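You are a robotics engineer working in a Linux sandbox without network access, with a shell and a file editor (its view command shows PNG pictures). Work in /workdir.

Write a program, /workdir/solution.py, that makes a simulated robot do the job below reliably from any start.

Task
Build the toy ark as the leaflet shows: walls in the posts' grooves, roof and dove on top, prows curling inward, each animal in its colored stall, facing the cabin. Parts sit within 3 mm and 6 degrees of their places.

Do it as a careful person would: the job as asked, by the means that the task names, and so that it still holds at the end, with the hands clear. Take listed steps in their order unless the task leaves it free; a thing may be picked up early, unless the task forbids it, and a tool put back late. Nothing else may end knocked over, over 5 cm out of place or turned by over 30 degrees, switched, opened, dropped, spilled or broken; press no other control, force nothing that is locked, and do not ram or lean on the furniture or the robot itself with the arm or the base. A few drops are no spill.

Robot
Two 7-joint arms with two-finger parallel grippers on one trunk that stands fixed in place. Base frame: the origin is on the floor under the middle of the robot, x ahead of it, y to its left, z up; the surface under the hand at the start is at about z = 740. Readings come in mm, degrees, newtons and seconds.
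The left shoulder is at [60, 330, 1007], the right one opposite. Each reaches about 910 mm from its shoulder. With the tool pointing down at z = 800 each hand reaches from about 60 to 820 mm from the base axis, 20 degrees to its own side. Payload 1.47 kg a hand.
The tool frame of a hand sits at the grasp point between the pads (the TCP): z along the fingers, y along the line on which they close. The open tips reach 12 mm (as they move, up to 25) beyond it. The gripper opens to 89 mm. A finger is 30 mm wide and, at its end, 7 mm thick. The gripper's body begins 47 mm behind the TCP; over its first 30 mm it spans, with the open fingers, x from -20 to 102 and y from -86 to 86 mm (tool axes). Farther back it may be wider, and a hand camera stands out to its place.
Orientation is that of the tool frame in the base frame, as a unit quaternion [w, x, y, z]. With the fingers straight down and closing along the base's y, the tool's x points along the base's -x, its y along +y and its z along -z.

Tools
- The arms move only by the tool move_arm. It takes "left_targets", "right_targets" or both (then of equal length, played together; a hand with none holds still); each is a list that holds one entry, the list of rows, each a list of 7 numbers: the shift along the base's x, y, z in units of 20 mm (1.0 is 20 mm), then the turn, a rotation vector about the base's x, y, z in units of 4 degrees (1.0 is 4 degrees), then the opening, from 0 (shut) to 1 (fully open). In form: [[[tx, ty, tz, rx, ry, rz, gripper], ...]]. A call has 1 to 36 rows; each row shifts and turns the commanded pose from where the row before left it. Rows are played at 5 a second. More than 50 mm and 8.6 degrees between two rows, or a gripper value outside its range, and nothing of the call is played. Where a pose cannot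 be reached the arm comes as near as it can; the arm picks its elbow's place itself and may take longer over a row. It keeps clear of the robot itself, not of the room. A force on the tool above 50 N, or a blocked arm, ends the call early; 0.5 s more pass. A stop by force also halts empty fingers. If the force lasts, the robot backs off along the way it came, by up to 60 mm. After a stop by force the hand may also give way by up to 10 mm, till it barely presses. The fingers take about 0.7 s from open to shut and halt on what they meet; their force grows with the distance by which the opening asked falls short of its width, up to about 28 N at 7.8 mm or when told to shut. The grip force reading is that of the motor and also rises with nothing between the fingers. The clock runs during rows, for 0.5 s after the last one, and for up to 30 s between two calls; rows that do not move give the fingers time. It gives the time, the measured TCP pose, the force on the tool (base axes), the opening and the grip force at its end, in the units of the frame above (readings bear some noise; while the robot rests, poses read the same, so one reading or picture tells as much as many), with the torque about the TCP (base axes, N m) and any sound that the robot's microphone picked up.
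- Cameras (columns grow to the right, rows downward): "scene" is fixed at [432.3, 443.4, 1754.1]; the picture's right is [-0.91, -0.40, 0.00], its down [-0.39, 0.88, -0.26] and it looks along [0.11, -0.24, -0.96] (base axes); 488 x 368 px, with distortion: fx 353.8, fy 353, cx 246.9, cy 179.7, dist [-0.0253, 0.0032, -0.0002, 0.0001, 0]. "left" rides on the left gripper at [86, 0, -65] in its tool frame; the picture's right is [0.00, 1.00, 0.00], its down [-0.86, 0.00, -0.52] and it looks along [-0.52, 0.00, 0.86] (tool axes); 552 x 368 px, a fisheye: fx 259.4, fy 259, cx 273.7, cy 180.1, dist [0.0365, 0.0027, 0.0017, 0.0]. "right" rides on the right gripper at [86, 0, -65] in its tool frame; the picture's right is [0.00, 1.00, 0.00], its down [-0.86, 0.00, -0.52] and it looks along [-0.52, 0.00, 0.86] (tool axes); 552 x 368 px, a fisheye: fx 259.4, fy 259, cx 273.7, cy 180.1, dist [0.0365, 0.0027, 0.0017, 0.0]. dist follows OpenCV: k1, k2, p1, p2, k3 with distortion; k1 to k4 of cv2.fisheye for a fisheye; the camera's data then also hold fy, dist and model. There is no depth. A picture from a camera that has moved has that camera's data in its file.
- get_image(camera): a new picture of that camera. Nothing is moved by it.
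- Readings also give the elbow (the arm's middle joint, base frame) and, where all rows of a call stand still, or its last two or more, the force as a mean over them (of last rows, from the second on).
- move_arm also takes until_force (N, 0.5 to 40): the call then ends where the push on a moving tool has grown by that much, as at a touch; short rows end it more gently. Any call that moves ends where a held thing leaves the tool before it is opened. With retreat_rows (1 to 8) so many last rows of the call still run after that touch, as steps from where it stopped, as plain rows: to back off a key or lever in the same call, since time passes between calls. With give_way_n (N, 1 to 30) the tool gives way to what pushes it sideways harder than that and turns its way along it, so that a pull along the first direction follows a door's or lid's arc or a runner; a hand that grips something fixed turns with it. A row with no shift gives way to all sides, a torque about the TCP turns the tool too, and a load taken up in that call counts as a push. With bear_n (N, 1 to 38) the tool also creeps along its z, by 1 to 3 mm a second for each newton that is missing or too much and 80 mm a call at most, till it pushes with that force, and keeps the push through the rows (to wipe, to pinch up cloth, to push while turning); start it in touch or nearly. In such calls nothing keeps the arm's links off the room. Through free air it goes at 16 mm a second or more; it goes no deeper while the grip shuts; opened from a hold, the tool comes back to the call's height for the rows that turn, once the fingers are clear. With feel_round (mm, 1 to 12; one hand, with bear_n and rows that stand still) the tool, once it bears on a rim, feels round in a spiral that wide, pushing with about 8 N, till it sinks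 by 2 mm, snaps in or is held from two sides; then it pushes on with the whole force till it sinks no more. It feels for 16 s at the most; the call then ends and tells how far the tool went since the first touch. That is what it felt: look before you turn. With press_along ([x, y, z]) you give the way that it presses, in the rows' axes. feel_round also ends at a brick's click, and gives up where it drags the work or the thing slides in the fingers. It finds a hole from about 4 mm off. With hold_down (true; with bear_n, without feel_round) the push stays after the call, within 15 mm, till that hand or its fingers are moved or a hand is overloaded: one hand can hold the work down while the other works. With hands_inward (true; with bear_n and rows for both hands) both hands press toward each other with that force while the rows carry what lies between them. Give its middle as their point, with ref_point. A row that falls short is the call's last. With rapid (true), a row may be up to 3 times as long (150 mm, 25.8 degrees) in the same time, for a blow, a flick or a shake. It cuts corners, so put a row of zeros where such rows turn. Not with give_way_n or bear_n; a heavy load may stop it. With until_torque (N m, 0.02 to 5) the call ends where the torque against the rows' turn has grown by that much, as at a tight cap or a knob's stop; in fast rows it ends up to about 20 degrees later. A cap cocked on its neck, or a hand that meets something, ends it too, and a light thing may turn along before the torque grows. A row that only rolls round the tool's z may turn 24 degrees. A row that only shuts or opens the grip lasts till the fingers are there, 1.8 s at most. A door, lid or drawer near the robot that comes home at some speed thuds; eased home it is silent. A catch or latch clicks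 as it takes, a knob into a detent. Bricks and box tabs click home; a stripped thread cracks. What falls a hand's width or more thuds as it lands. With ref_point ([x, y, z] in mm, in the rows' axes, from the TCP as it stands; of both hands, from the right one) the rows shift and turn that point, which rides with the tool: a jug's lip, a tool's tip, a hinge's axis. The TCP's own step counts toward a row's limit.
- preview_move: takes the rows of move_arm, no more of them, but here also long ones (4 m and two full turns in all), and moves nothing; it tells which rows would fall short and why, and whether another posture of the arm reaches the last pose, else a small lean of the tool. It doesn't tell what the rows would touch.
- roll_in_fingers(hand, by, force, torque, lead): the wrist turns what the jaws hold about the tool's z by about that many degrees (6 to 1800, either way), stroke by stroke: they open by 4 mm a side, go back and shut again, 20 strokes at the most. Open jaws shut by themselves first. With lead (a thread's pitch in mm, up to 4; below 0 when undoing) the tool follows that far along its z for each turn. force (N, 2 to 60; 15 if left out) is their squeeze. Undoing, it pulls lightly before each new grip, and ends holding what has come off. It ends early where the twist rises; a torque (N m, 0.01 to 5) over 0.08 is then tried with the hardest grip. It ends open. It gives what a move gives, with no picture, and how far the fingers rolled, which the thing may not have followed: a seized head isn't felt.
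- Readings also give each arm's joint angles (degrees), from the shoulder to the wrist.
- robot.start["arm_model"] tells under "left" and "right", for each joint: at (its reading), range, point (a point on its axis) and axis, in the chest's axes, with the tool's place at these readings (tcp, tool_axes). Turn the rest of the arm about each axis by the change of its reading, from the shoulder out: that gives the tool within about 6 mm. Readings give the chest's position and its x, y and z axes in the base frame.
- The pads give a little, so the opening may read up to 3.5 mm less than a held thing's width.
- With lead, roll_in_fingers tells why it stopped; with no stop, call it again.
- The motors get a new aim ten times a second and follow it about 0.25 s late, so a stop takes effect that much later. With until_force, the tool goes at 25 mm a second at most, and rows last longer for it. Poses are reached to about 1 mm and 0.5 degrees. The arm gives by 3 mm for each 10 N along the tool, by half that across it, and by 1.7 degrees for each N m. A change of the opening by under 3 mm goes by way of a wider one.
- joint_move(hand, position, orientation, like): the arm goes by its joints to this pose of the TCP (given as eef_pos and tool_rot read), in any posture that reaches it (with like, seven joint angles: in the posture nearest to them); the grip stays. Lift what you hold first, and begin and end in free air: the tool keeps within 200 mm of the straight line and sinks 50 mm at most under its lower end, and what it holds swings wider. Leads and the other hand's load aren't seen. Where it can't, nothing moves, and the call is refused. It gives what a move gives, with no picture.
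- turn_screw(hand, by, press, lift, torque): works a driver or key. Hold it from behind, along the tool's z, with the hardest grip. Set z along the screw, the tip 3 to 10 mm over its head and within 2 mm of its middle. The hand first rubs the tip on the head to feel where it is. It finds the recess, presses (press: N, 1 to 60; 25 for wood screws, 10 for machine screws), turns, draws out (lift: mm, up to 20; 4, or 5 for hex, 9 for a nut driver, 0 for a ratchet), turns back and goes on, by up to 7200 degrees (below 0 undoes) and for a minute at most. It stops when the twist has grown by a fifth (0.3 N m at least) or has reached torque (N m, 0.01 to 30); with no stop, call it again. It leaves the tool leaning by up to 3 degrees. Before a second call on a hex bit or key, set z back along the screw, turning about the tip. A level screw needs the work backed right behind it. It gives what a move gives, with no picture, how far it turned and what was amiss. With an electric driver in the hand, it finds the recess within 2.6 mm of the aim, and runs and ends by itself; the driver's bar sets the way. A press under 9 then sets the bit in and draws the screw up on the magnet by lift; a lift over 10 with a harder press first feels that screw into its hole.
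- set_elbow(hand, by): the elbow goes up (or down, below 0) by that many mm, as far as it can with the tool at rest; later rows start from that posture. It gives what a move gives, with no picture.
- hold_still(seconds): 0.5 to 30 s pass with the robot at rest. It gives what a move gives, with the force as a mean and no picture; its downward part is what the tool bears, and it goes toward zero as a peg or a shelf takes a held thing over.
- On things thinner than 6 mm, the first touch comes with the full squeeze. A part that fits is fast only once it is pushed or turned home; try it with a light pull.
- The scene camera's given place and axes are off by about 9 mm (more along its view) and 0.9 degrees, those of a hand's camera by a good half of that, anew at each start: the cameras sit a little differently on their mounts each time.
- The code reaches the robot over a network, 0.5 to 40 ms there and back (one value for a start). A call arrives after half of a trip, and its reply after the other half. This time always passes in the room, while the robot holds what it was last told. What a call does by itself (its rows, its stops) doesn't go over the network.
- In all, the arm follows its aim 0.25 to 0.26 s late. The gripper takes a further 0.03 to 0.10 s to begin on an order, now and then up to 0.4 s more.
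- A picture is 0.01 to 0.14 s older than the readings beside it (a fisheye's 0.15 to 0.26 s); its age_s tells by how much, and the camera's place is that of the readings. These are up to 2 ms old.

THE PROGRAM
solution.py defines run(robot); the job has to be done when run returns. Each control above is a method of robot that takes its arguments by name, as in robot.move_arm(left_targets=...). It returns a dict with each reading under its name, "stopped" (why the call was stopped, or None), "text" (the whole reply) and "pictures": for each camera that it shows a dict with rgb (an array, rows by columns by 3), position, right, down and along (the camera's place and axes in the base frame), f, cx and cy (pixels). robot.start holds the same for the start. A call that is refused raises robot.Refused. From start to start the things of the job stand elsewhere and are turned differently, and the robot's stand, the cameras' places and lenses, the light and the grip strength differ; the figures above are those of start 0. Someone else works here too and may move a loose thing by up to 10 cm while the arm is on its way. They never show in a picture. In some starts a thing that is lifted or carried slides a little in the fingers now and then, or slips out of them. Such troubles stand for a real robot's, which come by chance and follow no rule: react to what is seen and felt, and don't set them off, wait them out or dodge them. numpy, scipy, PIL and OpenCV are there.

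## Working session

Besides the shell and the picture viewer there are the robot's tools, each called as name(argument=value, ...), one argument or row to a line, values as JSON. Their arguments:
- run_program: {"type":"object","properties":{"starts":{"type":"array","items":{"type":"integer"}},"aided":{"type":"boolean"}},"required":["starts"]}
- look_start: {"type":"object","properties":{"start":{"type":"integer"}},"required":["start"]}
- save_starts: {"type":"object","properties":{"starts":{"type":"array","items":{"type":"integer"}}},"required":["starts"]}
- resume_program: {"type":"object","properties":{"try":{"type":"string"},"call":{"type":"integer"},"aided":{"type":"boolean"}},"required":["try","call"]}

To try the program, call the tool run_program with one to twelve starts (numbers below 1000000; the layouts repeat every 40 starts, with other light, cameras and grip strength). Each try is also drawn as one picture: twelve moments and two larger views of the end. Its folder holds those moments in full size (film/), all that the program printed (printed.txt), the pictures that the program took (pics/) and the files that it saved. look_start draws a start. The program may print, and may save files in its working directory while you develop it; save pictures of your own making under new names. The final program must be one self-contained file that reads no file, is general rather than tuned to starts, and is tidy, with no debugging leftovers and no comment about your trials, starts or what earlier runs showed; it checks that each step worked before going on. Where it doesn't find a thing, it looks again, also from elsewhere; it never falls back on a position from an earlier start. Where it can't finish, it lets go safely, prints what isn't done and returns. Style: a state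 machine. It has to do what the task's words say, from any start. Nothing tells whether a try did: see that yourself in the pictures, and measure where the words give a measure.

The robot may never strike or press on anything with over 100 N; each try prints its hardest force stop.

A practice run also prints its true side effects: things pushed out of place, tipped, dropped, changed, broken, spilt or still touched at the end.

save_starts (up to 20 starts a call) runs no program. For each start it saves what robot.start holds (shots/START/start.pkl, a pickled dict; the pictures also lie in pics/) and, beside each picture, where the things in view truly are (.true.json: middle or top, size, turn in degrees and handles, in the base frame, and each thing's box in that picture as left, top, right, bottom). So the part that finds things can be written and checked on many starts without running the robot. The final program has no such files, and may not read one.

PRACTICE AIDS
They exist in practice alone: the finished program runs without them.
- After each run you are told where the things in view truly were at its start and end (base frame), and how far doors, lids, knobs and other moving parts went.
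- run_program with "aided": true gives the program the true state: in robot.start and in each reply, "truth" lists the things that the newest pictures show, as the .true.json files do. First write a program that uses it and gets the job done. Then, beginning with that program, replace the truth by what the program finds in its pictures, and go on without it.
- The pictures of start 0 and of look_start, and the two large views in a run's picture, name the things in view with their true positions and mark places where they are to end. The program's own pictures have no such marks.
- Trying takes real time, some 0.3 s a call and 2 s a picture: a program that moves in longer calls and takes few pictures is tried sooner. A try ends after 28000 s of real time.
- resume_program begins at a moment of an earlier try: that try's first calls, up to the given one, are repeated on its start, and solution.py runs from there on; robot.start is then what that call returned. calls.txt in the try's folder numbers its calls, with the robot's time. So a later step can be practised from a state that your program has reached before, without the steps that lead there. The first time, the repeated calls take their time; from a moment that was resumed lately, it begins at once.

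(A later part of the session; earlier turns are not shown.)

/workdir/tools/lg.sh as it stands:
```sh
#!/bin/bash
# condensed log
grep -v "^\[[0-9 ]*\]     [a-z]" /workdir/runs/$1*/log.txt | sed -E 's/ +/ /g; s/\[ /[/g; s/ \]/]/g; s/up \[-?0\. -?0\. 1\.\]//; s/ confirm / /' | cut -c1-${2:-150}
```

```bash
cd /workdir && cat dev/r.py dev/h.py dev/dry.py; cat /tmp/t8.py; tools/lg.sh 022_start26 170 | head -150
```

```text
# offline access to a run's pickles
import os,sys
os.environ["OMP_NUM_THREADS"]=os.environ["OPENBLAS_NUM_THREADS"]="1"
exec(open('/workdir/dev/h.py').read())
_h=open('/workdir/dev/hook.py').read()
exec(_h[_h.index('def dpose'):_h.index('class Spy')]); exec(_h[_h.index('def _ref'):_h.index('_step = ')])
class _R:
    Refused=RuntimeError
class Run:
    def __init__(s,name):
        s.dir=glob.glob(f'/workdir/runs/{name}*')[0]; s.st=pickle.load(open(s.dir+'/static.pkl','rb')); r=_R(); r.start=s.st['start']
        s.b=Builder(r); s.S=s.b.scene
        for a,e in zip(s.b.arms,s.st['ev']): a.camera.evidence=e
        s.S.tabletop,s.S.bare=s.st['top'],s.st['bare']
        s.calls=sorted(int(f[-8:-4]) for f in glob.glob(s.dir+'/v*.pkl'))
    def raw(s,call): return pickle.load(open(f'{s.dir}/v{call:04d}.pkl','rb'))
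    def view(s,call,load=True):
        d=s.raw(call)
        if load: restore(s.b,d['snap'])
        arm=s.b.arms[d['side']=='right']
        v=View(dict(rgb=cv2.imdecode(d['rgb'],1),f=d['f'][0],fy=d['f'][1],cx=d['c'][0],cy=d['c'][1],dist=list(d['lens'][3::-1])),d['tool'],d['w'],arm.camera)
        v.state,v.truth,v.call,v.arm=d['state'],d['truth'],call,arm; return v
    def state(s,call,name=''):
        fn=max(glob.glob(f'{s.dir}/s{call:04d}_{name}*'),key=os.path.getmtime); n,snap=pickle.load(open(fn,'rb')); restore(s.b,snap); return n
    def each(s,state):
        for c in s.calls:
            if s.raw(c)['state']==state: yield s.view(c)
def true_of(v,thing):
    c=[t for t in map(truth_thing,v.truth or []) if t and t.name==thing.name]
    c=[t for t in c if length(t.middle-thing.middle)<25]
    return min(c,key=lambda t:length(t.middle-thing.middle)) if c else None
import sys,pickle,time,json,glob,os
import numpy as np
np.set_printoptions(precision=2, suppress=True, linewidth=170)
for f in sorted(glob.glob('/workdir/src/*.py')): exec(compile(open(f).read(),f,'exec'))
class Cam(Camera):
    def __init__(s,c=None): s.mount=NOMINAL_MOUNT@nudge(np.array(c if c is not None else [0.]*6))
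CAL={35:{'left':[-4.22,-1.88,-0.59,-0.05,0.17,0.68],'right':[-3.77,-6.02,-3.12,-0.25,0.21,0.01]},26:{'left':[1.56,-0.22,-12.15,0.21,0.44,0.06],'right':[2.02,0.88,14.48,-0.25,-0.23,-0.17]}}
def TT(p,R):
    T=shift(p); T[:3,:3]=R; return T
def loadviews(run,cams=None):
    V=[]
    for side in('left','right'):
        fn=f'/workdir/runs/{run}/{side}.pkl'
        if not os.path.exists(fn): continue
        cam=cams[side] if cams else Cam()
        for e in pickle.load(open(fn,'rb')):
            v=View(e['pic'],TT(e['p'],e['R']),e['w'],cam); v.tag=e['tag']; v.side=side; v.e=e; V.append(v)
    return V
def save(fn,rgb): cv2.imwrite(fn,np.ascontiguousarray(rgb[...,::-1]))
def hcat(ims):
    h=max(i.shape[0] for i in ims); return np.hstack([np.pad(i,((0,h-i.shape[0]),(0,3),(0,0))) for i in ims])
def tile(ims,cols):
    rows=[hcat(ims[i:i+cols]) for i in range(0,len(ims),cols)]; w=max(r.shape[1] for r in rows)
    return np.vstack([np.pad(r,((0,3),(0,w-r.shape[1]),(0,0))) for r in rows])
def overlay(v,things,s=2,crop=None,size=None,gam=.8,others=None):
    x0,y0,x1,y1=0,0,*v.size
    if crop is not None:
        uv=v.project(carry(crop.pose,crop.model.cloud)); c=(uv.min(0)+uv.max(0))/2; r=(uv.max(0)-uv.min(0)).max()/2+8
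        x0,y0=np.maximum(c-r,0).astype(int); x1,y1=np.minimum(c+r,v.size).astype(int)
        if x1-x0<5 or y1-y0<5: return np.zeros((10,10,3),'u1')
        s=size/(2*r)
    im=cv2.resize((255*(v.rgb[y0:y1,x0:x1]/255.)**gam).astype('u1'),None,fx=s,fy=s,interpolation=cv2.INTER_CUBIC)
    for t in things:
        if t.pose is None: continue
        P=carry(t.pose,t.model.edges[:,0]); ok=v.shows(P,[x for x in (others or things) if x.pose is not None],.6)
        for u in (v.project(P[ok])+.5-[x0,y0])*s-.5: cv2.circle(im,tuple((u*16).astype(int)),10 if s<3 else 18,(255,0,255),-1,cv2.LINE_AA,4)
    return im
def mountvec(c):
    D=inverse(NOMINAL_MOUNT)@c.mount; return np.r_[D[:3,3],Rotation.from_matrix(D[:3,:3]).as_rotvec(degrees=True)]
NAMES={'ark hull':'hull','grooved post':'post','ark roof':'roof','curled prow':'prow'}
def truth_thing(t):
    n=NAMES.get(t['name'],t['name'].replace('wooden ',''))
    if n not in MODELS: return None
    th=Thing(n); m=th.model.middle
    th.pose=flat(*t['centre'],t['yaw'])@shift(-m)
    if t['tilt']<3: th.pose[2,3]=t['foot_top_z'][0]
    th.tilt=t['tilt']; return th
def truth_of(start): return [x for x in map(truth_thing,json.load(open(f'/workdir/shots/{start%40}/pics/000_scene.true.json'))['things']) if x]
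def desc(t):
    T=t.pose; return f"{t.name} {T[:3,3]} yaw {heading(T[:3,0]):.1f} up {T[:3,2]}"
def runcams(st):
    c,H=pickle.load(open('/workdir/dev/cal.pkl','rb'))[st]; return {k:Cam(v) for k,v in c.items()},H
def rays_of(v,uv):
    m=(np.asarray(uv,float)-v.centre)/v.focal; d=length(m)+1e-9; t=d.copy()
    for _ in range(8): t=d/np.polyval(v.lens,t*t)
    return np.c_[m*(np.sin(t)/d)[:,None],np.cos(t)]@v.pose[:3,:3].T
RUNS={35:['006_start35','010_start35'],26:['006_start26','010_start26'],**{s:[f'012_start{s}'] for s in (0,1,3,7,11,22,30,32)}}

def learn(V):
    P=np.array([(x,y,740.) for x in range(470,800,6) for y in range(-330,330,6)])
    for c in {id(v.camera):v.camera for v in V}.values():
        c.learn_colours(np.vstack([v.colours(v.project(P[v.shows(P,[])&(length(P-v.eye)<450)])[None])[0] for v in V if v.camera is c and v.tag in('survey','hull')]))
COLS=np.array([(150,220,150),(220,180,120),(120,60,30),(250,240,200),(255,0,0),(255,140,0),(230,230,0),(120,120,170),(255,255,255),(0,130,0),(0,80,255)])
def labels(v):
    E=v.camera.evidence[:,v.codes].astype('f4'); return (COLS[E.argmax(0)]*E.max(0).clip(0,1)[...,None]).astype('u1')

def fit_shape(build,p0,cases,spread,pspread,spans=(6,4,3,2,1.5,1.5,1.5),noise=.4):
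    """cases: list of (thing, views, others); build(p)->Model"""
    p=np.array(p0,float); n=len(p); drift=np.zeros(n+6*len(cases)); sp=np.r_[spread,np.tile(pspread,len(cases))]
    for span in spans:
        M=build(p); D=[]
        for k in range(n):
            for eps in (1e-3,-1e-3,1e-4):
                q=p.copy(); q[k]+=eps; M2=build(q)
                if M2.edges.shape==M.edges.shape: break
            D.append((M2.edges[:,0]-M.edges[:,0])/eps if M2.edges.shape==M.edges.shape else 0*M.edges[:,0])
        D=np.array(D); J=[];O=[];tot=0
        for c,(t,views,others) in enumerate(cases):
            t.model=M
            for v in views:
                m,idx,cnt=match_edges(v,t,others,span); tot+=cnt
                j=np.zeros((len(m),len(drift)))
                j[:,:n]=np.einsum('kij,ij->ik',D[:,idx]@t.pose[:3,:3].T,m[:,3:6])*m[:,7:]
                j[:,n+6*c:n+6*c+6]=levers(m,shift(t.pose[:3,3])); J.append(j); O.append(m[:,6]*m[:,7])
        J=np.vstack(J);O=np.concatenate(O)
        step=solve(J,O,sp,drift,noise*span); I=np.eye(len(sp)); drift+=step; p+=step[:n]
        for c,(t,_,_) in enumerate(cases):
            f=shift(t.pose[:3,3]); t.pose=f@nudge(step[n+6*c:n+6*c+6])@inverse(f)@t.pose
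    M=build(p)
    for t,_,_ in cases: t.model=M
    return p,np.sqrt(np.diag(np.linalg.inv(I)))[:n],(np.abs(O-J@step)<.7).sum()/tot
def rectify(v,o,a,b,ra,rb,res=.2,step=10,gam=.8):
    A,B=np.meshgrid(np.arange(ra[0],ra[1],res),np.arange(rb[1],rb[0],-res))
    im=v.colours(v.project(np.asarray(o,float)+A[...,None]*a+B[...,None]*b)).clip(0,255); im=(255*(im/255.)**gam).astype('u1')
    for x in range(int(np.ceil(ra[0]/step))*step,int(ra[1]),step):
        c=int((x-ra[0])/res); im[::4,c]=(0,255,255); cv2.putText(im,str(x),(c+1,10),0,.33,(255,0,255),1)
    for y in range(int(np.ceil(rb[0]/step))*step,int(rb[1]),step):
        c=min(int((rb[1]-y)/res),len(im)-1); im[c,::4]=(0,255,255); cv2.putText(im,str(y),(1,c-1),0,.33,(255,0,255),1)
    return im
class FakeRobot:
    def __init__(s,st): s.start=pickle.load(open(f'/workdir/shots/{st%40}/start.pkl','rb'))
def load_scene(st):
    th,c=pickle.load(open(f'/workdir/dev/scene{st}.pkl','rb')); cams={k:Cam(v) for k,v in c.items()}
    V=sum([loadviews(r,cams) for r in RUNS[st]],[]); learn(V); S=Scene()
    for n,p in th: [t for t in S.missing() if t.name==n][0].pose=p
    S.rack.model=MODELS['rack']; S.table=S.hull.pose[2,3]
    if os.path.exists(f'/workdir/dev/top{st}.pkl'): S.tabletop=pickle.load(open(f'/workdir/dev/top{st}.pkl','rb'))
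    return S,V
exec(open('/workdir/dev/h.py').read())
if os.environ.get('HH'): HANDY_HULL=float(os.environ['HH'])
def fake_scene(st):
    if os.path.exists(f'/workdir/dev/scene{st}.pkl') and st not in(26,35):
        S,V=load_scene(st); S.map_table(V)
        if not S.missing(): return S
    S=Scene(); rng=np.random.default_rng(st)
    for t in truth_of(st):
        x=[x for x in S.missing() if x.name==t.name][0]; x.pose=t.pose
    door=[x for x in S.parts if x.name=='door wall'][0]; pr=[x for x in S.parts if x.name=='prow']
    S.rack.pose=shift(door.pose[0,3],door.pose[1,3]+19,740); S.rack.model=MODELS['rack']
    S.holder.pose=shift((pr[0].pose[:2,3]+pr[1].pose[:2,3])/2,740)
    far=max([t.middle[0] for t in S.loose() if abs(t.middle[1]-S.hull.middle[1])<230]+[0])
    S.leaflet.pose=shift(max(S.hull.pose[0,3]+130,far+30),S.hull.pose[1,3],740)
    c=Layer.cells(); front=S.rack.pose[0,3]-265
    S.bare=np.minimum.reduce([c[:,0]-front,S.rack.pose[1,3]+100-c[:,1],c[:,1]-S.holder.pose[1,3]+70]).clip(0).reshape(Layer.SHAPE)
    for x in S.missing():
        while True:
            T=Thing(x.name,flat(rng.uniform(front+20,front+220),rng.uniform(S.holder.pose[1,3]-80,S.rack.pose[1,3]+40),740,rng.uniform(0,360)))
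            if all(separation(T,o)>22 and length((T.middle-o.middle)[:2])>45 for o in S.known()) and (S.known()[0].model.distance(carry(inverse(S.hull.pose),T.middle[None]))>20) and all(o.model.distance(carry(inverse(o.pose),[T.pose[:3,3]+[0,0,12]]))[0]>20 for o in S.known()): break
        x.pose=T.pose
    return S
def topview(S,fn):
    im=np.dstack([(S.bare*3).clip(0,60)]*3).astype('u1'); im=cv2.resize(im,None,fx=5,fy=5,interpolation=0)
    for t in S.known():
        for p in carry(t.pose,t.model.cloud): cv2.circle(im,tuple((p[:2]-Layer.CORNER).astype(int)[::-1].tolist()),1,COLS[t.model.paint].tolist())
    save(fn,im[::-1,::-1])
def why(S,arms,job):
    P=Planner(S,arms); print('WHY',job.name,desc(S.hull)); topview(S,'/workdir/view/a.png')
    for part in [p for p in S.loose() if p.name==job.name]:
        for seat in S.seats(job):
            st=Place(part.pose); sq=len(P.options(part,st,seat,True)[0])>0; G,c=P.options(part,st,seat,sq); a=P.rate(part,st,G); b=P.rate(part,seat,G)
            print(desc(part),'pick',np.isfinite(a).sum(1),a.min(1),'seat',np.isfinite(b).sum(1),b.min(1),'both',np.isfinite(c).sum(1),c.min(1))
            for r,k in list(zip(*np.unravel_index(np.argsort(c,None)[:4],c.shape))):
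                if np.isfinite(c[r,k]):
                    for pl in (st,seat):
                        t=pl.pose@G[k].tool; J,ok=arms[r].posture([t,shift(0,0,pl.rise)@t],0); print('    ',r,c[r,k].round(1),t[:3,3],t[:3,2],J.round(0).tolist(),ok)
def dry(st,verbose=False):
    S=fake_scene(st)
    for p in S.parts: p.play=IN_SLOT if p.name in WALLS+('prow',) else ON_LEVEL
    arms=[Arm(FakeRobot(st),s) for s in('left','right')]; out=[]; t=time.process_time(); x0=S.hull.pose[0,3]; n=0
    for job in JOBS:
        for k in range(12):
            if any(p.name in job.needs for p in S.loose()): out.append(f'SKIP:{job.name}'); break
            m=Planner(S,arms).next_move(job)
            if os.environ.get('WHY') and (m is None or k==4 and job.name!="post"): why(S,arms,job); return
            if m is None: out.append(f'FAIL:{job.name}'); break
            T=m.thing; lean=lambda P:round(np.degrees(np.arccos(-(P@m.grasp.tool)[2,2].clip(-1,1))))
            if m.pull is not None:
                hook=(T.pose@m.grasp.tool@[0,0,25,1])[:3]-T.middle; tq=np.cross(hook,m.pull)[2]; c2=(120 if T.name=='hull' else 45)**2; e=tq/length(m.pull)
                f=(1-6/length(m.pull))/(1+e*e/c2); new=moved(T.pose,T.middle,[(*m.pull[:2]*f,np.degrees(tq*f/c2))])[0]
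                out.append(f'draw-{T.name[0]}{m.arm.side[0]}{lean(T.pose)}'); T.pose=new; continue
            txt=f'{T.name[:3]}{m.arm.side[0].upper()}{lean(T.pose)}/{lean(m.place.pose)}({m.cost:.0f})'+('' if m.grasp.square else 'ROUGH')
            T.pose=m.place.pose; n+=1
            if not m.place.cost:
                T.seat=job
                if verbose or m.cost>6: out.append(txt)
                break
            out.append('>'+txt+('@slot' if m.place.anchor else ''))
        else: out.append(f'LOOP:{job.name}')
    print(st,f'hull {x0:.0f}>{S.hull.pose[0,3]:.0f},{S.hull.pose[1,3]:.0f} n={n} {time.process_time()-t:.0f}s',' '.join(out),flush=True)
if __name__=='__main__':
    for st in map(int,sys.argv[1:]): dry(st,len(sys.argv)<4)
exec(open('/workdir/dev/h.py').read())
for st in map(int,sys.argv[1:]):
    cams={'left':Cam(),'right':Cam()}; V=sum([loadviews(r,cams) for r in RUNS[st]],[]); t=time.process_time(); learn(V); S=Scene()
    far=[v for v in V if v.tag=='survey'] or V
    S.search([S.hull],far,DECK,least=.6)
    if S.hull.pose is None: print(st,'no hull'); continue
    calibrate(S.hull,far,[],(10,7,4)); sh=calibrate(S.hull,V,[],(10,8,6,4,2.5,1.5,1.5)); S.table=S.hull.pose[2,3]
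    S.search_fixtures(V); S.search_parts(V); msg=[]
    for T in truth_of(st):
        c=[x for x in S.known() if x.name==T.name]
        if not c: continue
        x=min(c,key=lambda x:length(x.middle-T.middle)); e=length((x.middle-T.middle)[:2]); a=(heading(x.pose[:3,0])-heading(T.pose[:3,0])+180)%360-180
        if T.name in WALLS+('roof',): a=(a+90)%180-90
        if e>1.3 or abs(a)>2: msg.append(f'{T.name} {e:.1f} {a:.0f}')
    print(st,'%.2f'%sh,round(time.process_time()-t),'missing',[x.name for x in S.missing()],msg,' '.join(f'{x.name[:3]}{x.merit:.2f}' for x in S.known() if x.merit<1.25),flush=True)
[0 0] state survey
[78 108] survey cpu 18 missing []
[78 108] [array([1.29, -0.18, -12.37, 0.17, 0.49, 0.07]), array([1.96, 0.96, 14.08, -0.24, -0.19, -0.19])]
[78 108] ===== left post [464.1 282. 739.9] yaw 65.1  cost 1.2 lean 0 0 -> [653. 96. 780.] tool [-0. 1. 73.]
[84 132] approach post True 1.83 [-0.08 -0.25 -0. 0. 0. 0.26] TRUE [-0.3 0.2 0.1] yaw -0 tilt 0
[88 140] picked w 19.8 dev [-0.11 0. 0.37 0. 0.14 0.]
[93 151] align hull True 1.87 [-0.4 0.2 0. -0. 0. -0.04] TRUE [0.4 0.7 0.1] yaw -0 tilt 0
[93 151] inhand 0.79 112 [-2.28 0.02 1.26 -0.06 0.79 0.03] px 0.9 TRUE [-0.3 0.1 -0.1] yaw -0 tilt 0
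[97 157] glide False [-0.06 -0.37 -2.8 0.1 -0.1 -0.31] [0.1 0.2 0.1]
[98 158] glide True [0.02 -0.63 -13.9 -0.14 0.23 -0.31] [-0.5 -1. 1.7]
[98 158] seated at [0.02 -0.63 0.1 -0.14 0.23 -0.31] F [-0.5 -1. 1.7]
[102 163] release post True 1.89 [0.45 0.65 -0.04 0.72 -0.25 -0.02] TRUE [-0.1 0.2 0.2] yaw -0 tilt 0
[102 163] ===== left post [578.1 398.1 739.9] yaw -62.9  cost 1.3 lean 0 0 -> [642. -14. 780.] tool [1. -0. 73.]
[108 179] approach post True 1.67 [0.4 -0.14 -0. 0. -0. 0.15] TRUE [-0.1 0.3 0.1] yaw -0 tilt 0
[112 187] picked w 20.0 dev [-1.07 0. -2.23 0. 0. 0.]
[117 195] align hull True 1.86 [0.35 -0.09 -0. 0. 0. 0.12] TRUE [0.3 0.4 0.1] yaw -0 tilt 0
[117 195] inhand 0.84 160 [-0.55 0.03 0.71 0.04 -0.33 0.02] px 0.4 TRUE [1. -0.2 0.2] yaw -0 tilt 0
[121 200] glide False [0.17 -0.27 -4.28 0.33 0.24 -0.09] [-0.7 -1.8 0.9]
[122 202] glide True [0.15 -0.08 -13.88 0.33 0.24 0.03] [0. 0.1 0.]
[122 202] seated at [0.15 -0.08 0.12 0.33 0.24 0.03] F [0. 0.1 0.]
[126 208] release post True 1.75 [-1.02 -0.2 -0.03 0.11 0.35 0.22] TRUE [-0.4 0.4 0.2] yaw -1 tilt 0
[126 208] ===== left post [568.3 444.2 739.9] yaw 5.2  cost 2.2 lean 12 12 -> [714. -21. 780.] tool [-0. -5. 76.]
[132 216] approach post True 1.70 [-0.05 -0.43 -0. 0. 0. -0.29] TRUE [-0.3 0.2 0.1] yaw 0 tilt 0
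[136 224] picked w 19.9 dev [-0.26 0. -0.73 0. -0.3 0.]
[141 232] align hull True 1.85 [0.08 -0.25 -0. 0. 0. 0.01] TRUE [0. 0.3 0.1] yaw -0 tilt 0
[141 232] inhand 0.58 99 [-1.9 0.05 2.2 -0.04 3.41 0.02] px 2.9 TRUE [-0.4 0.4 0.5] yaw 0 tilt 0
[145 237] glide True [0.06 0.76 -1.17 0.26 -0.12 0.09] [-0.3 0.6 1.6]
[146 239] rub 1.0 [0.43 0.41 -10.18 0.24 0.22 0.12] [0. -0.6 0.2]
[147 241] glide True [0.27 0.15 -14.26 0.35 0.22 0.12] [0. -0.5 1.]
[147 241] seated at [0.27 0.15 -0.26 0.35 0.22 0.12] F [0. -0.5 1.]
[151 246] release post True 1.96 [0.15 0.4 -0.03 0.23 0.02 0.28] TRUE [-0.7 -0.3 0.2] yaw -1 tilt 0
[151 246] ===== left post [478.4 391.2 739.9] yaw -5.9  cost 1.6 lean 12 12 -> [725. 89. 780.] tool [-2. -0. 76.]
[157 255] approach post True 1.82 [-0.25 -0.13 -0. 0. 0. -1.21] TRUE [-0.2 -0.1 0.1] yaw 0 tilt 0
[161 263] picked w 19.8 dev [0.44 0. 0.95 0. -0.15 -0.]
[166 272] align hull True 1.82 [-0. 0.08 0. 0. 0. -0.02] TRUE [0.1 0.3 0.1] yaw -0 tilt 0
[166 272] inhand 0.82 116 [-2.21 0. 1.89 0.08 1.04 -0.01] px 0.6 TRUE [0.1 -0.1 0.2] yaw -0 tilt 0
[170 277] glide False [-0.13 -0.39 -6.31 0.1 0.26 0.02] [0. 0. -0.5]
[171 279] glide True [0.17 -0.52 -13.81 -0. 0.02 0.01] [0.2 -0.5 -0.5]
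[171 279] seated at [0.17 -0.52 0.19 -0. 0.02 0.01] F [0.2 -0.5 -0.5]
[175 284] release post True 1.84 [1.83 0.13 -0.02 0.31 -1.07 -0.2] TRUE [-1.1 0.2 0.2] yaw -0 tilt 0
[175 284] ===== left window wall [675. 421.6 745.9] yaw 0.3  cost 0.8 lean 0 0 -> [648. 41. 794.] tool [-0. -0. 58.]
[181 296] approach window wall True 1.54 [0.04 0.45 0. 0.25 0.29 -0.26] TRUE [-0.3 -0.1 0.6] yaw -0 tilt 0
[185 304] picked w 6.0 dev [-0.6 0. -0.27 0. -0.13 0.]
[190 313] align hull True 1.90 [0.02 -0.37 -0. 0. 0. -0.22] TRUE [-0.3 0.3 0.1] yaw -0 tilt 0
[190 313] inhand 0.88 64 [-0.26 0. 0.35 0.07 -0.43 -0.02] px 0.4 TRUE [-0.2 -0.5 -0.] yaw -0 tilt 0
[194 318] glide False [0.69 -0.23 -5.36 0.09 0.05 -0.23] [0.5 -0.1 0.3]
[195 323] glide True [0.9 0.7 -71.36 -0.38 -0.3 -0.23] [0.2 -0.4 0.7]
[195 323] seated at [0.9 0.69 0.64 -0.38 -0.3 -0.23] F [0.2 -0.4 0.7]
[199 328] release window wall True 1.86 [0.11 0.09 -0. -0.41 0.25 -0.16] TRUE [-0.1 0.4 0.6] yaw -0 tilt 0
[199 328] ===== left door wall [675.1 345.7 746.1] yaw 0.1  cost 4.7 lean 36 36 -> [720. 34. 794.] tool [-9. -0. 72.]
[205 337] approach door wall True 1.71 [0.11 0.24 0.01 0.04 0.37 0.09] TRUE [-0.5 -0. 0.4] yaw -0 tilt 0
[209 345] picked w 6.1 dev [1.41 0. 0.39 0. -0.11 0.]
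[210 347] REFUSED joint_move it found no way there; nothing moved
[215 358] align hull True 1.86 [0.56 0.03 -0. -0. -0. 0.1] TRUE [-0.3 -0.3 0.1] yaw -0 tilt 0
[215 358] inhand 0.89 38 [-0.08 0.02 -0.2 -0. -1.04 0.07] px 1.3 TRUE [0.2 0.3 0.2] yaw -0 tilt 1
[219 362] glide False [1.42 0.46 -2.52 0.02 -0.2 -0.13] [0.5 -0.3 -0.7]
[220 367] glide True [0.32 0.42 -71.43 -0.11 -0.13 0.] [0. 0. 0.]
[220 367] seated at [0.32 0.42 0.57 -0.11 -0.13 0.] F [0. 0. 0.]
[224 373] release door wall True 1.47 [0.07 0.04 0. -0.19 -0.5 -0.02] TRUE [0.7 0.1 0.6] yaw -0 tilt 0
[224 373] ===== left end wall [674.9 383.9 746.] yaw 0.1  cost 1.1 lean 0 0 -> [690. 93. 794.] tool [-0. -0. 58.]
[230 382] approach end wall True 1.64 [-0.04 0.05 -0.01 -0.05 0.22 -0.05] TRUE [-0.2 -0. 0.5] yaw -0 tilt 0
[234 390] picked w 6.1 dev [-0.08 0. -0.1 0. 0.15 0.]
[239 401] align hull True 1.86 [-0.59 0.19 -0. 0. -0. -0.01] TRUE [-0.1 0.3 0.1] yaw -0 tilt 0
[239 401] inhand 0.80 61 [0.36 0.01 -0.22 0. -1.08 0.01] px 0.8 TRUE [-0.1 0.2 0.4] yaw 0 tilt 1
[243 406] glide False [0.1 0.39 -3.99 -0.13 0.08 0.06] [0.3 0. -0.2]
[244 411] glide True [-0.63 0.51 -71.69 -0.13 0.08 0.06] [0.5 -0.1 0.2]
[244 411] seated at [-0.62 0.52 0.31 -0.13 0.08 0.06] F [0.5 -0.1 0.2]
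[248 416] release end wall True 1.85 [-0.04 0.09 -0.01 -0.46 0.13 0.18] TRUE [-0.6 0.2 0.6] yaw -1 tilt 0
[248 416] ===== left end wall [675.4 307.5 746.] yaw 0.1 up [-0. 0.01 1.] cost 1.8 lean 12 12 -> [679. -17. 794.] tool [3. -0. 70.]
[254 427] approach end wall True 1.67 [-0.06 0.31 0. 0.25 0.15 0.05] TRUE [-0.3 0.1 0.5] yaw -0 tilt 0
[258 435] picked w 6.0 dev [-0.6 -0. -0. -0. -0.18 -0.]
[263 442] align hull True 1.85 [0.21 -0.2 0. -0. -0. -0.01] TRUE [-0.3 0.1 0.1] yaw -0 tilt 0
[263 442] inhand 0.78 69 [0.6 -0. 0.38 -0. 0.34 0.03] px 1.6 TRUE [0.4 0. -0.2] yaw -0 tilt 0
[267 447] glide False [-0.12 -0.4 -3.1 0.11 0.01 0.26] [-0.2 0. -0.3]
[268 452] glide True [-0.65 -0.05 -72.1 0.11 0.01 0.26] [0.9 1.1 0.8]
[268 452] seated at [-0.65 -0.05 -0.1 0.11 0.01 0.26] F [0.9 1.1 0.8]
[272 458] release end wall True 1.78 [-0.09 -0.04 0. 0.18 -0.31 0.27] TRUE [0.9 -0.3 0.6] yaw 0 tilt 0
[272 458] ===== left elephant [476.8 -74.7 739.9] yaw 50.5  cost 0.8 lean 0 0 -> [673. 135. 787.] tool [-6. -0. 44.]
[278 469] approach elephant True 1.55 [-0.02 -0.13 -0. -0. -0. 0.49] 
[282 477] picked w 14.1 dev [0.44 0. -0.26 0. 0. 0.]
[287 486] align hull True 1.70 [-0.38 0.25 0. -0. 0. -0.07] TRUE [0. 0.5 0.1] yaw -0 tilt 0
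[287 486] inhand 0.78 86 [-0.92 0.02 0.88 -0.05 -1.73 0.03] px 1.3 
[291 492] glide False [-0.82 -0.23 -5.87 -0.07 -0.25 -0.24] [0.2 0.2 -0.7]
[291 492] seated at [-0.82 -0.23 0.63 -0.07 -0.25 -0.24] F [0.2 0.2 -0.7]
[295 498] release elephant True 1.48 [-0.51 0.15 -0.01 0.3 -0.22 -0.2] 
[295 498] ===== left elephant [575. 303.4 739.9] yaw -86.5  cost 0.9 lean 0 0 -> [715. 131. 787.] tool [-6. -0. 44.]
[301 509] approach elephant True 1.57 [-0.09 -0.02 -0. 0. -0. -0.45] 
[305 517] picked w 14.0 dev [1.73 0. 0.64 0. 0.08 0.]
[310 524] align hull True 1.67 [-0.07 0.06 0. 0. 0. -0.08] TRUE [0.1 0.5 0.1] yaw -0 tilt 0
[310 524] inhand 0.69 85 [-1.72 0.01 1.11 -0.04 1.08 0.01] px 0.6 
[314 530] glide True [-0.64 1.59 -0.37 0. -0.24 0.] [0.7 -0.5 0.]
[315 533] rub 1.0 [-1.17 1.27 -5.28 -0.08 -0.17 0.] [-1. -0.6 -0.2]
[316 534] glide True [-1.12 1.34 -7.07 0. -0.24 0.] [-0.4 0.2 0.5]
[316 534] seated at [-1.12 1.34 -0.57 0. -0.24 0.] F [-0.4 0.2 0.5]
[320 539] release elephant True 1.45 [-0.45 1.31 -0.01 -0.31 -1.26 -0.47] 
[320 539] ===== right giraffe [490.8 124.9 739.9] yaw -48.3  cost 1.2 lean 0 0 -> [653. -56. 787.] tool [-11. -0. 48.]
[327 556] approach giraffe True 1.69 [0.49 0.22 -0. 0. 0. -0.4] TRUE [0. 0.1 0.1] yaw -0 tilt 0
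[331 564] picked w 14.1 dev [0.17 0. -0.11 -0. -0.06 0.]
[336 573] align hull True 1.74 [0.61 -1.07 -0. 0. 0. -0.09] TRUE [-0. 0. 0.1] yaw -0 tilt 0
[336 573] inhand 0.74 116 [-1.9 0.06 1.75 0.02 1.02 0.09] px 0.9 
[340 578] glide True [0.49 0.08 -1.56 0.23 0.36 0.42] [-0.4 -0.5 -0.6]
[341 581] rub 1.0 [0.79 -0.58 -7.13 -0.09 0.18 0.42] [-0.1 -1.2 0.2]
[341 581] seated at [0.79 -0.58 -0.63 -0.09 0.18 0.42] F [-0.1 -1.2 0.2]
[345 586] release giraffe True -9.00 [-0. 0. 0. -0. -0. -0.] 
[345 586] ===== right giraffe [540.7 -44.2 739.9] yaw 123.4  cost 1.8 lean 12 12 -> [696. -60. 787.] tool [-8. -0. 63.]
[351 596] approach giraffe True 1.64 [0.43 -0.55 -0. 0. 0. 0.44] TRUE [-0.4 -0.3 0.1] yaw -1 tilt 0
[355 605] picked w 14.1 dev [-0.71 0. 0.19 0. -0.04 -0.]
[360 611] align hull True -9.00 [-0. 0. 0. -0. -0. -0.] TRUE [-0. 0. 0.1] yaw -0 tilt 0
[360 611] inhand 0.74 102 [-1.66 0.01 1.54 0.06 0.1 0.02] px 0.6 TRUE [0.5 -0.5 0.4] yaw -0 tilt 0
[364 617] glide False [-0.15 0.22 -6.01 -0.15 0.09 -0.36] [0.4 1.3 0.]
[364 617] seated at [-0.15 0.22 0.49 -0.15 0.09 -0.36] F [0.4 1.3 0.]
[368 622] release giraffe True 1.61 [-0.46 0.16 -0. -0.22 0.58 -0.] TRUE [0.2 -0.3 -0.3] yaw -0 tilt 0
[368 622] ===== left lion [462.9 230.4 739.9] yaw -48.9  cost 0.9 lean 0 0 -> [679. 183. 787.] tool [-6. -0. 42.]
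[375 638] approach lion True 1.77 [1.51 0.2 0. -0. 0. -0.35] 
[379 646] picked w 14.2 dev [0.81 0. 0.87 0. 0.1 0.]
[384 653] align hull True 1.68 [-0.56 0.19 0. -0. 0. 0.05] TRUE [0.2 0.6 0.1] yaw -0 tilt 0
[384 653] inhand 0.76 94 [0.13 0. -1.03 -0.01 0.41 0.01] px 1.0 
[388 659] glide True [0.75 0.43 -0.77 -0.16 -0.28 0.21] [-0.3 0.9 0.7]
[389 662] rub 1.0 [0.93 0.66 -6.37 -0.16 -0.28 0.29] [0.5 -0.3 0.2]
[389 662] seated at [0.93 0.66 0.13 -0.16 -0.28 0.29] F [0.5 -0.3 0.2]
[393 667] release lion True 1.63 [0.3 0.35 -0. -0.16 -0.08 0.03] 
[393 667] ===== left lion [508.5 -209.2 739.9] yaw -75.4  cost 1.2 lean 0 0 -> [720. 179. 787.] tool [-6. -0. 42.]
[399 677] approach lion True 1.74 [1.21 0.39 0. -0. 0. -0.07] 
[403 685] picked w 14.1 dev [0.5 0. -0.43 0. 0.16 0.]
[408 692] align hull True 1.68 [0.43 0.25 0. 0. 0. -0.29] TRUE [0.4 0.1 0.1] yaw 0 tilt 0
[408 692] inhand 0.70 96 [-0.65 -0. -1.01 -0.03 1.81 0.02] px 1.0 
[412 698] glide False [0.58 -0.55 -2.6 -0.09 -0.09 0.01] [0.7 -2.6 -0.3]
[413 699] glide True [0.7 -1.08 -7.09 -0.01 -0.16 0.1] [0.9 -0.3 1.1]
[413 699] seated at [0.7 -1.08 -0.59 -0.01 -0.16 0.1] F [0.9 -0.3 1.1]
[417 704] release lion True 1.49 [0.46 0.25 0.02 0.89 0.22 0.42] 
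[417 704] ===== right sheep [475.8 -366.4 739.9] yaw -57.6  cost 1.0 lean 0 0 -> [648. -103. 787.] tool [-6. -0. 41.]
[424 718] approach sheep True 1.51 [0.05 0.22 0. 0. -0. -0.08] TRUE [-0.3 -0.1 0.1] yaw 1 tilt 0
[428 726] picked w 13.9 dev [-1.6 0. -0.82 0. -0.1 0.]
[433 736] align hull True 1.64 [-0.3 -0.36 -0. 0. -0. 0.31] TRUE [0.1 0.5 0.1] yaw -0 tilt 0
[433 736] inhand 0.73 83 [-0.41 0.04 0.17 -0.06 -1.39 0.02] px 1.6 TRUE [0.1 0.4 -0.4] yaw 0 tilt 0
[437 743] glide True [1.21 -0.58 -0.89 0.01 -0.06 0.03] [-0.4 -0.7 -0.8]
[438 745] rub 1.0 [0.93 -0.98 -5.7 0.17 0.11 0.03] [-0.1 0. 0.8]
[438 745] seated at [0.94 -0.98 0.8 0.17 0.11 0.03] F [-0.1 0. 0.8]
[442 750] release sheep True 1.63 [0.31 -1.31 0.02 -0.21 0.1 0.22] TRUE [0.4 0.7 -0.4] yaw -0 tilt 0
[442 750] ===== left sheep [805.2 315.7 739.9] yaw -145.0  cost 7.5 lean 12 12 -> [470. 0. 740.] STOP tool [9. -0. 38.]
[449 767] approach sheep True 1.70 [-0.77 0.17 0. -0. -0. -0.58] TRUE [-1.3 -0.6 0.1] yaw 1 tilt 0
[453 775] picked w 13.8 dev [0.87 0. 0.67 -0. -0.05 -0.]
[458 788] inhand 0.85 86 [-0.37 0.02 0.99 -0.01 -2.36 0.01] px 1.1 TRUE [1.3 0.1 -0.1] yaw 0 tilt 0
[462 794] glide True [0.16 -0.62 0.16 0.11 0.35 -0.01] [0.4 -0.5 0.8]
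[462 794] seated at [0.16 -0.62 0.16 0.11 0.35 -0.01] F [0.4 -0.5 0.8]
[466 799] release sheep True 1.49 [1.24 -0.26 -0. 0. 0. 0.63] TRUE [0.1 0.3 0.1] yaw -1 tilt 0
[466 799] ===== right sheep [471.2 -0.3 739.9] yaw 0.6  cost 1.0 lean 0 0 -> [691. -108. 787.] tool [-6. -0. 41.]
[473 814] approach sheep True 1.54 [-0.06 -0.36 0. -0. -0. -0.71] TRUE [0.1 0.6 0.1] yaw 0 tilt 0
[477 823] picked w 13.8 dev [0.04 0. 0.18 0. 0.11 0.]
[482 833] align hull True -9.00 [0. 0. 0. -0. 0. 0.] TRUE [0.1 0.5 0.1] yaw -0 tilt 0
```

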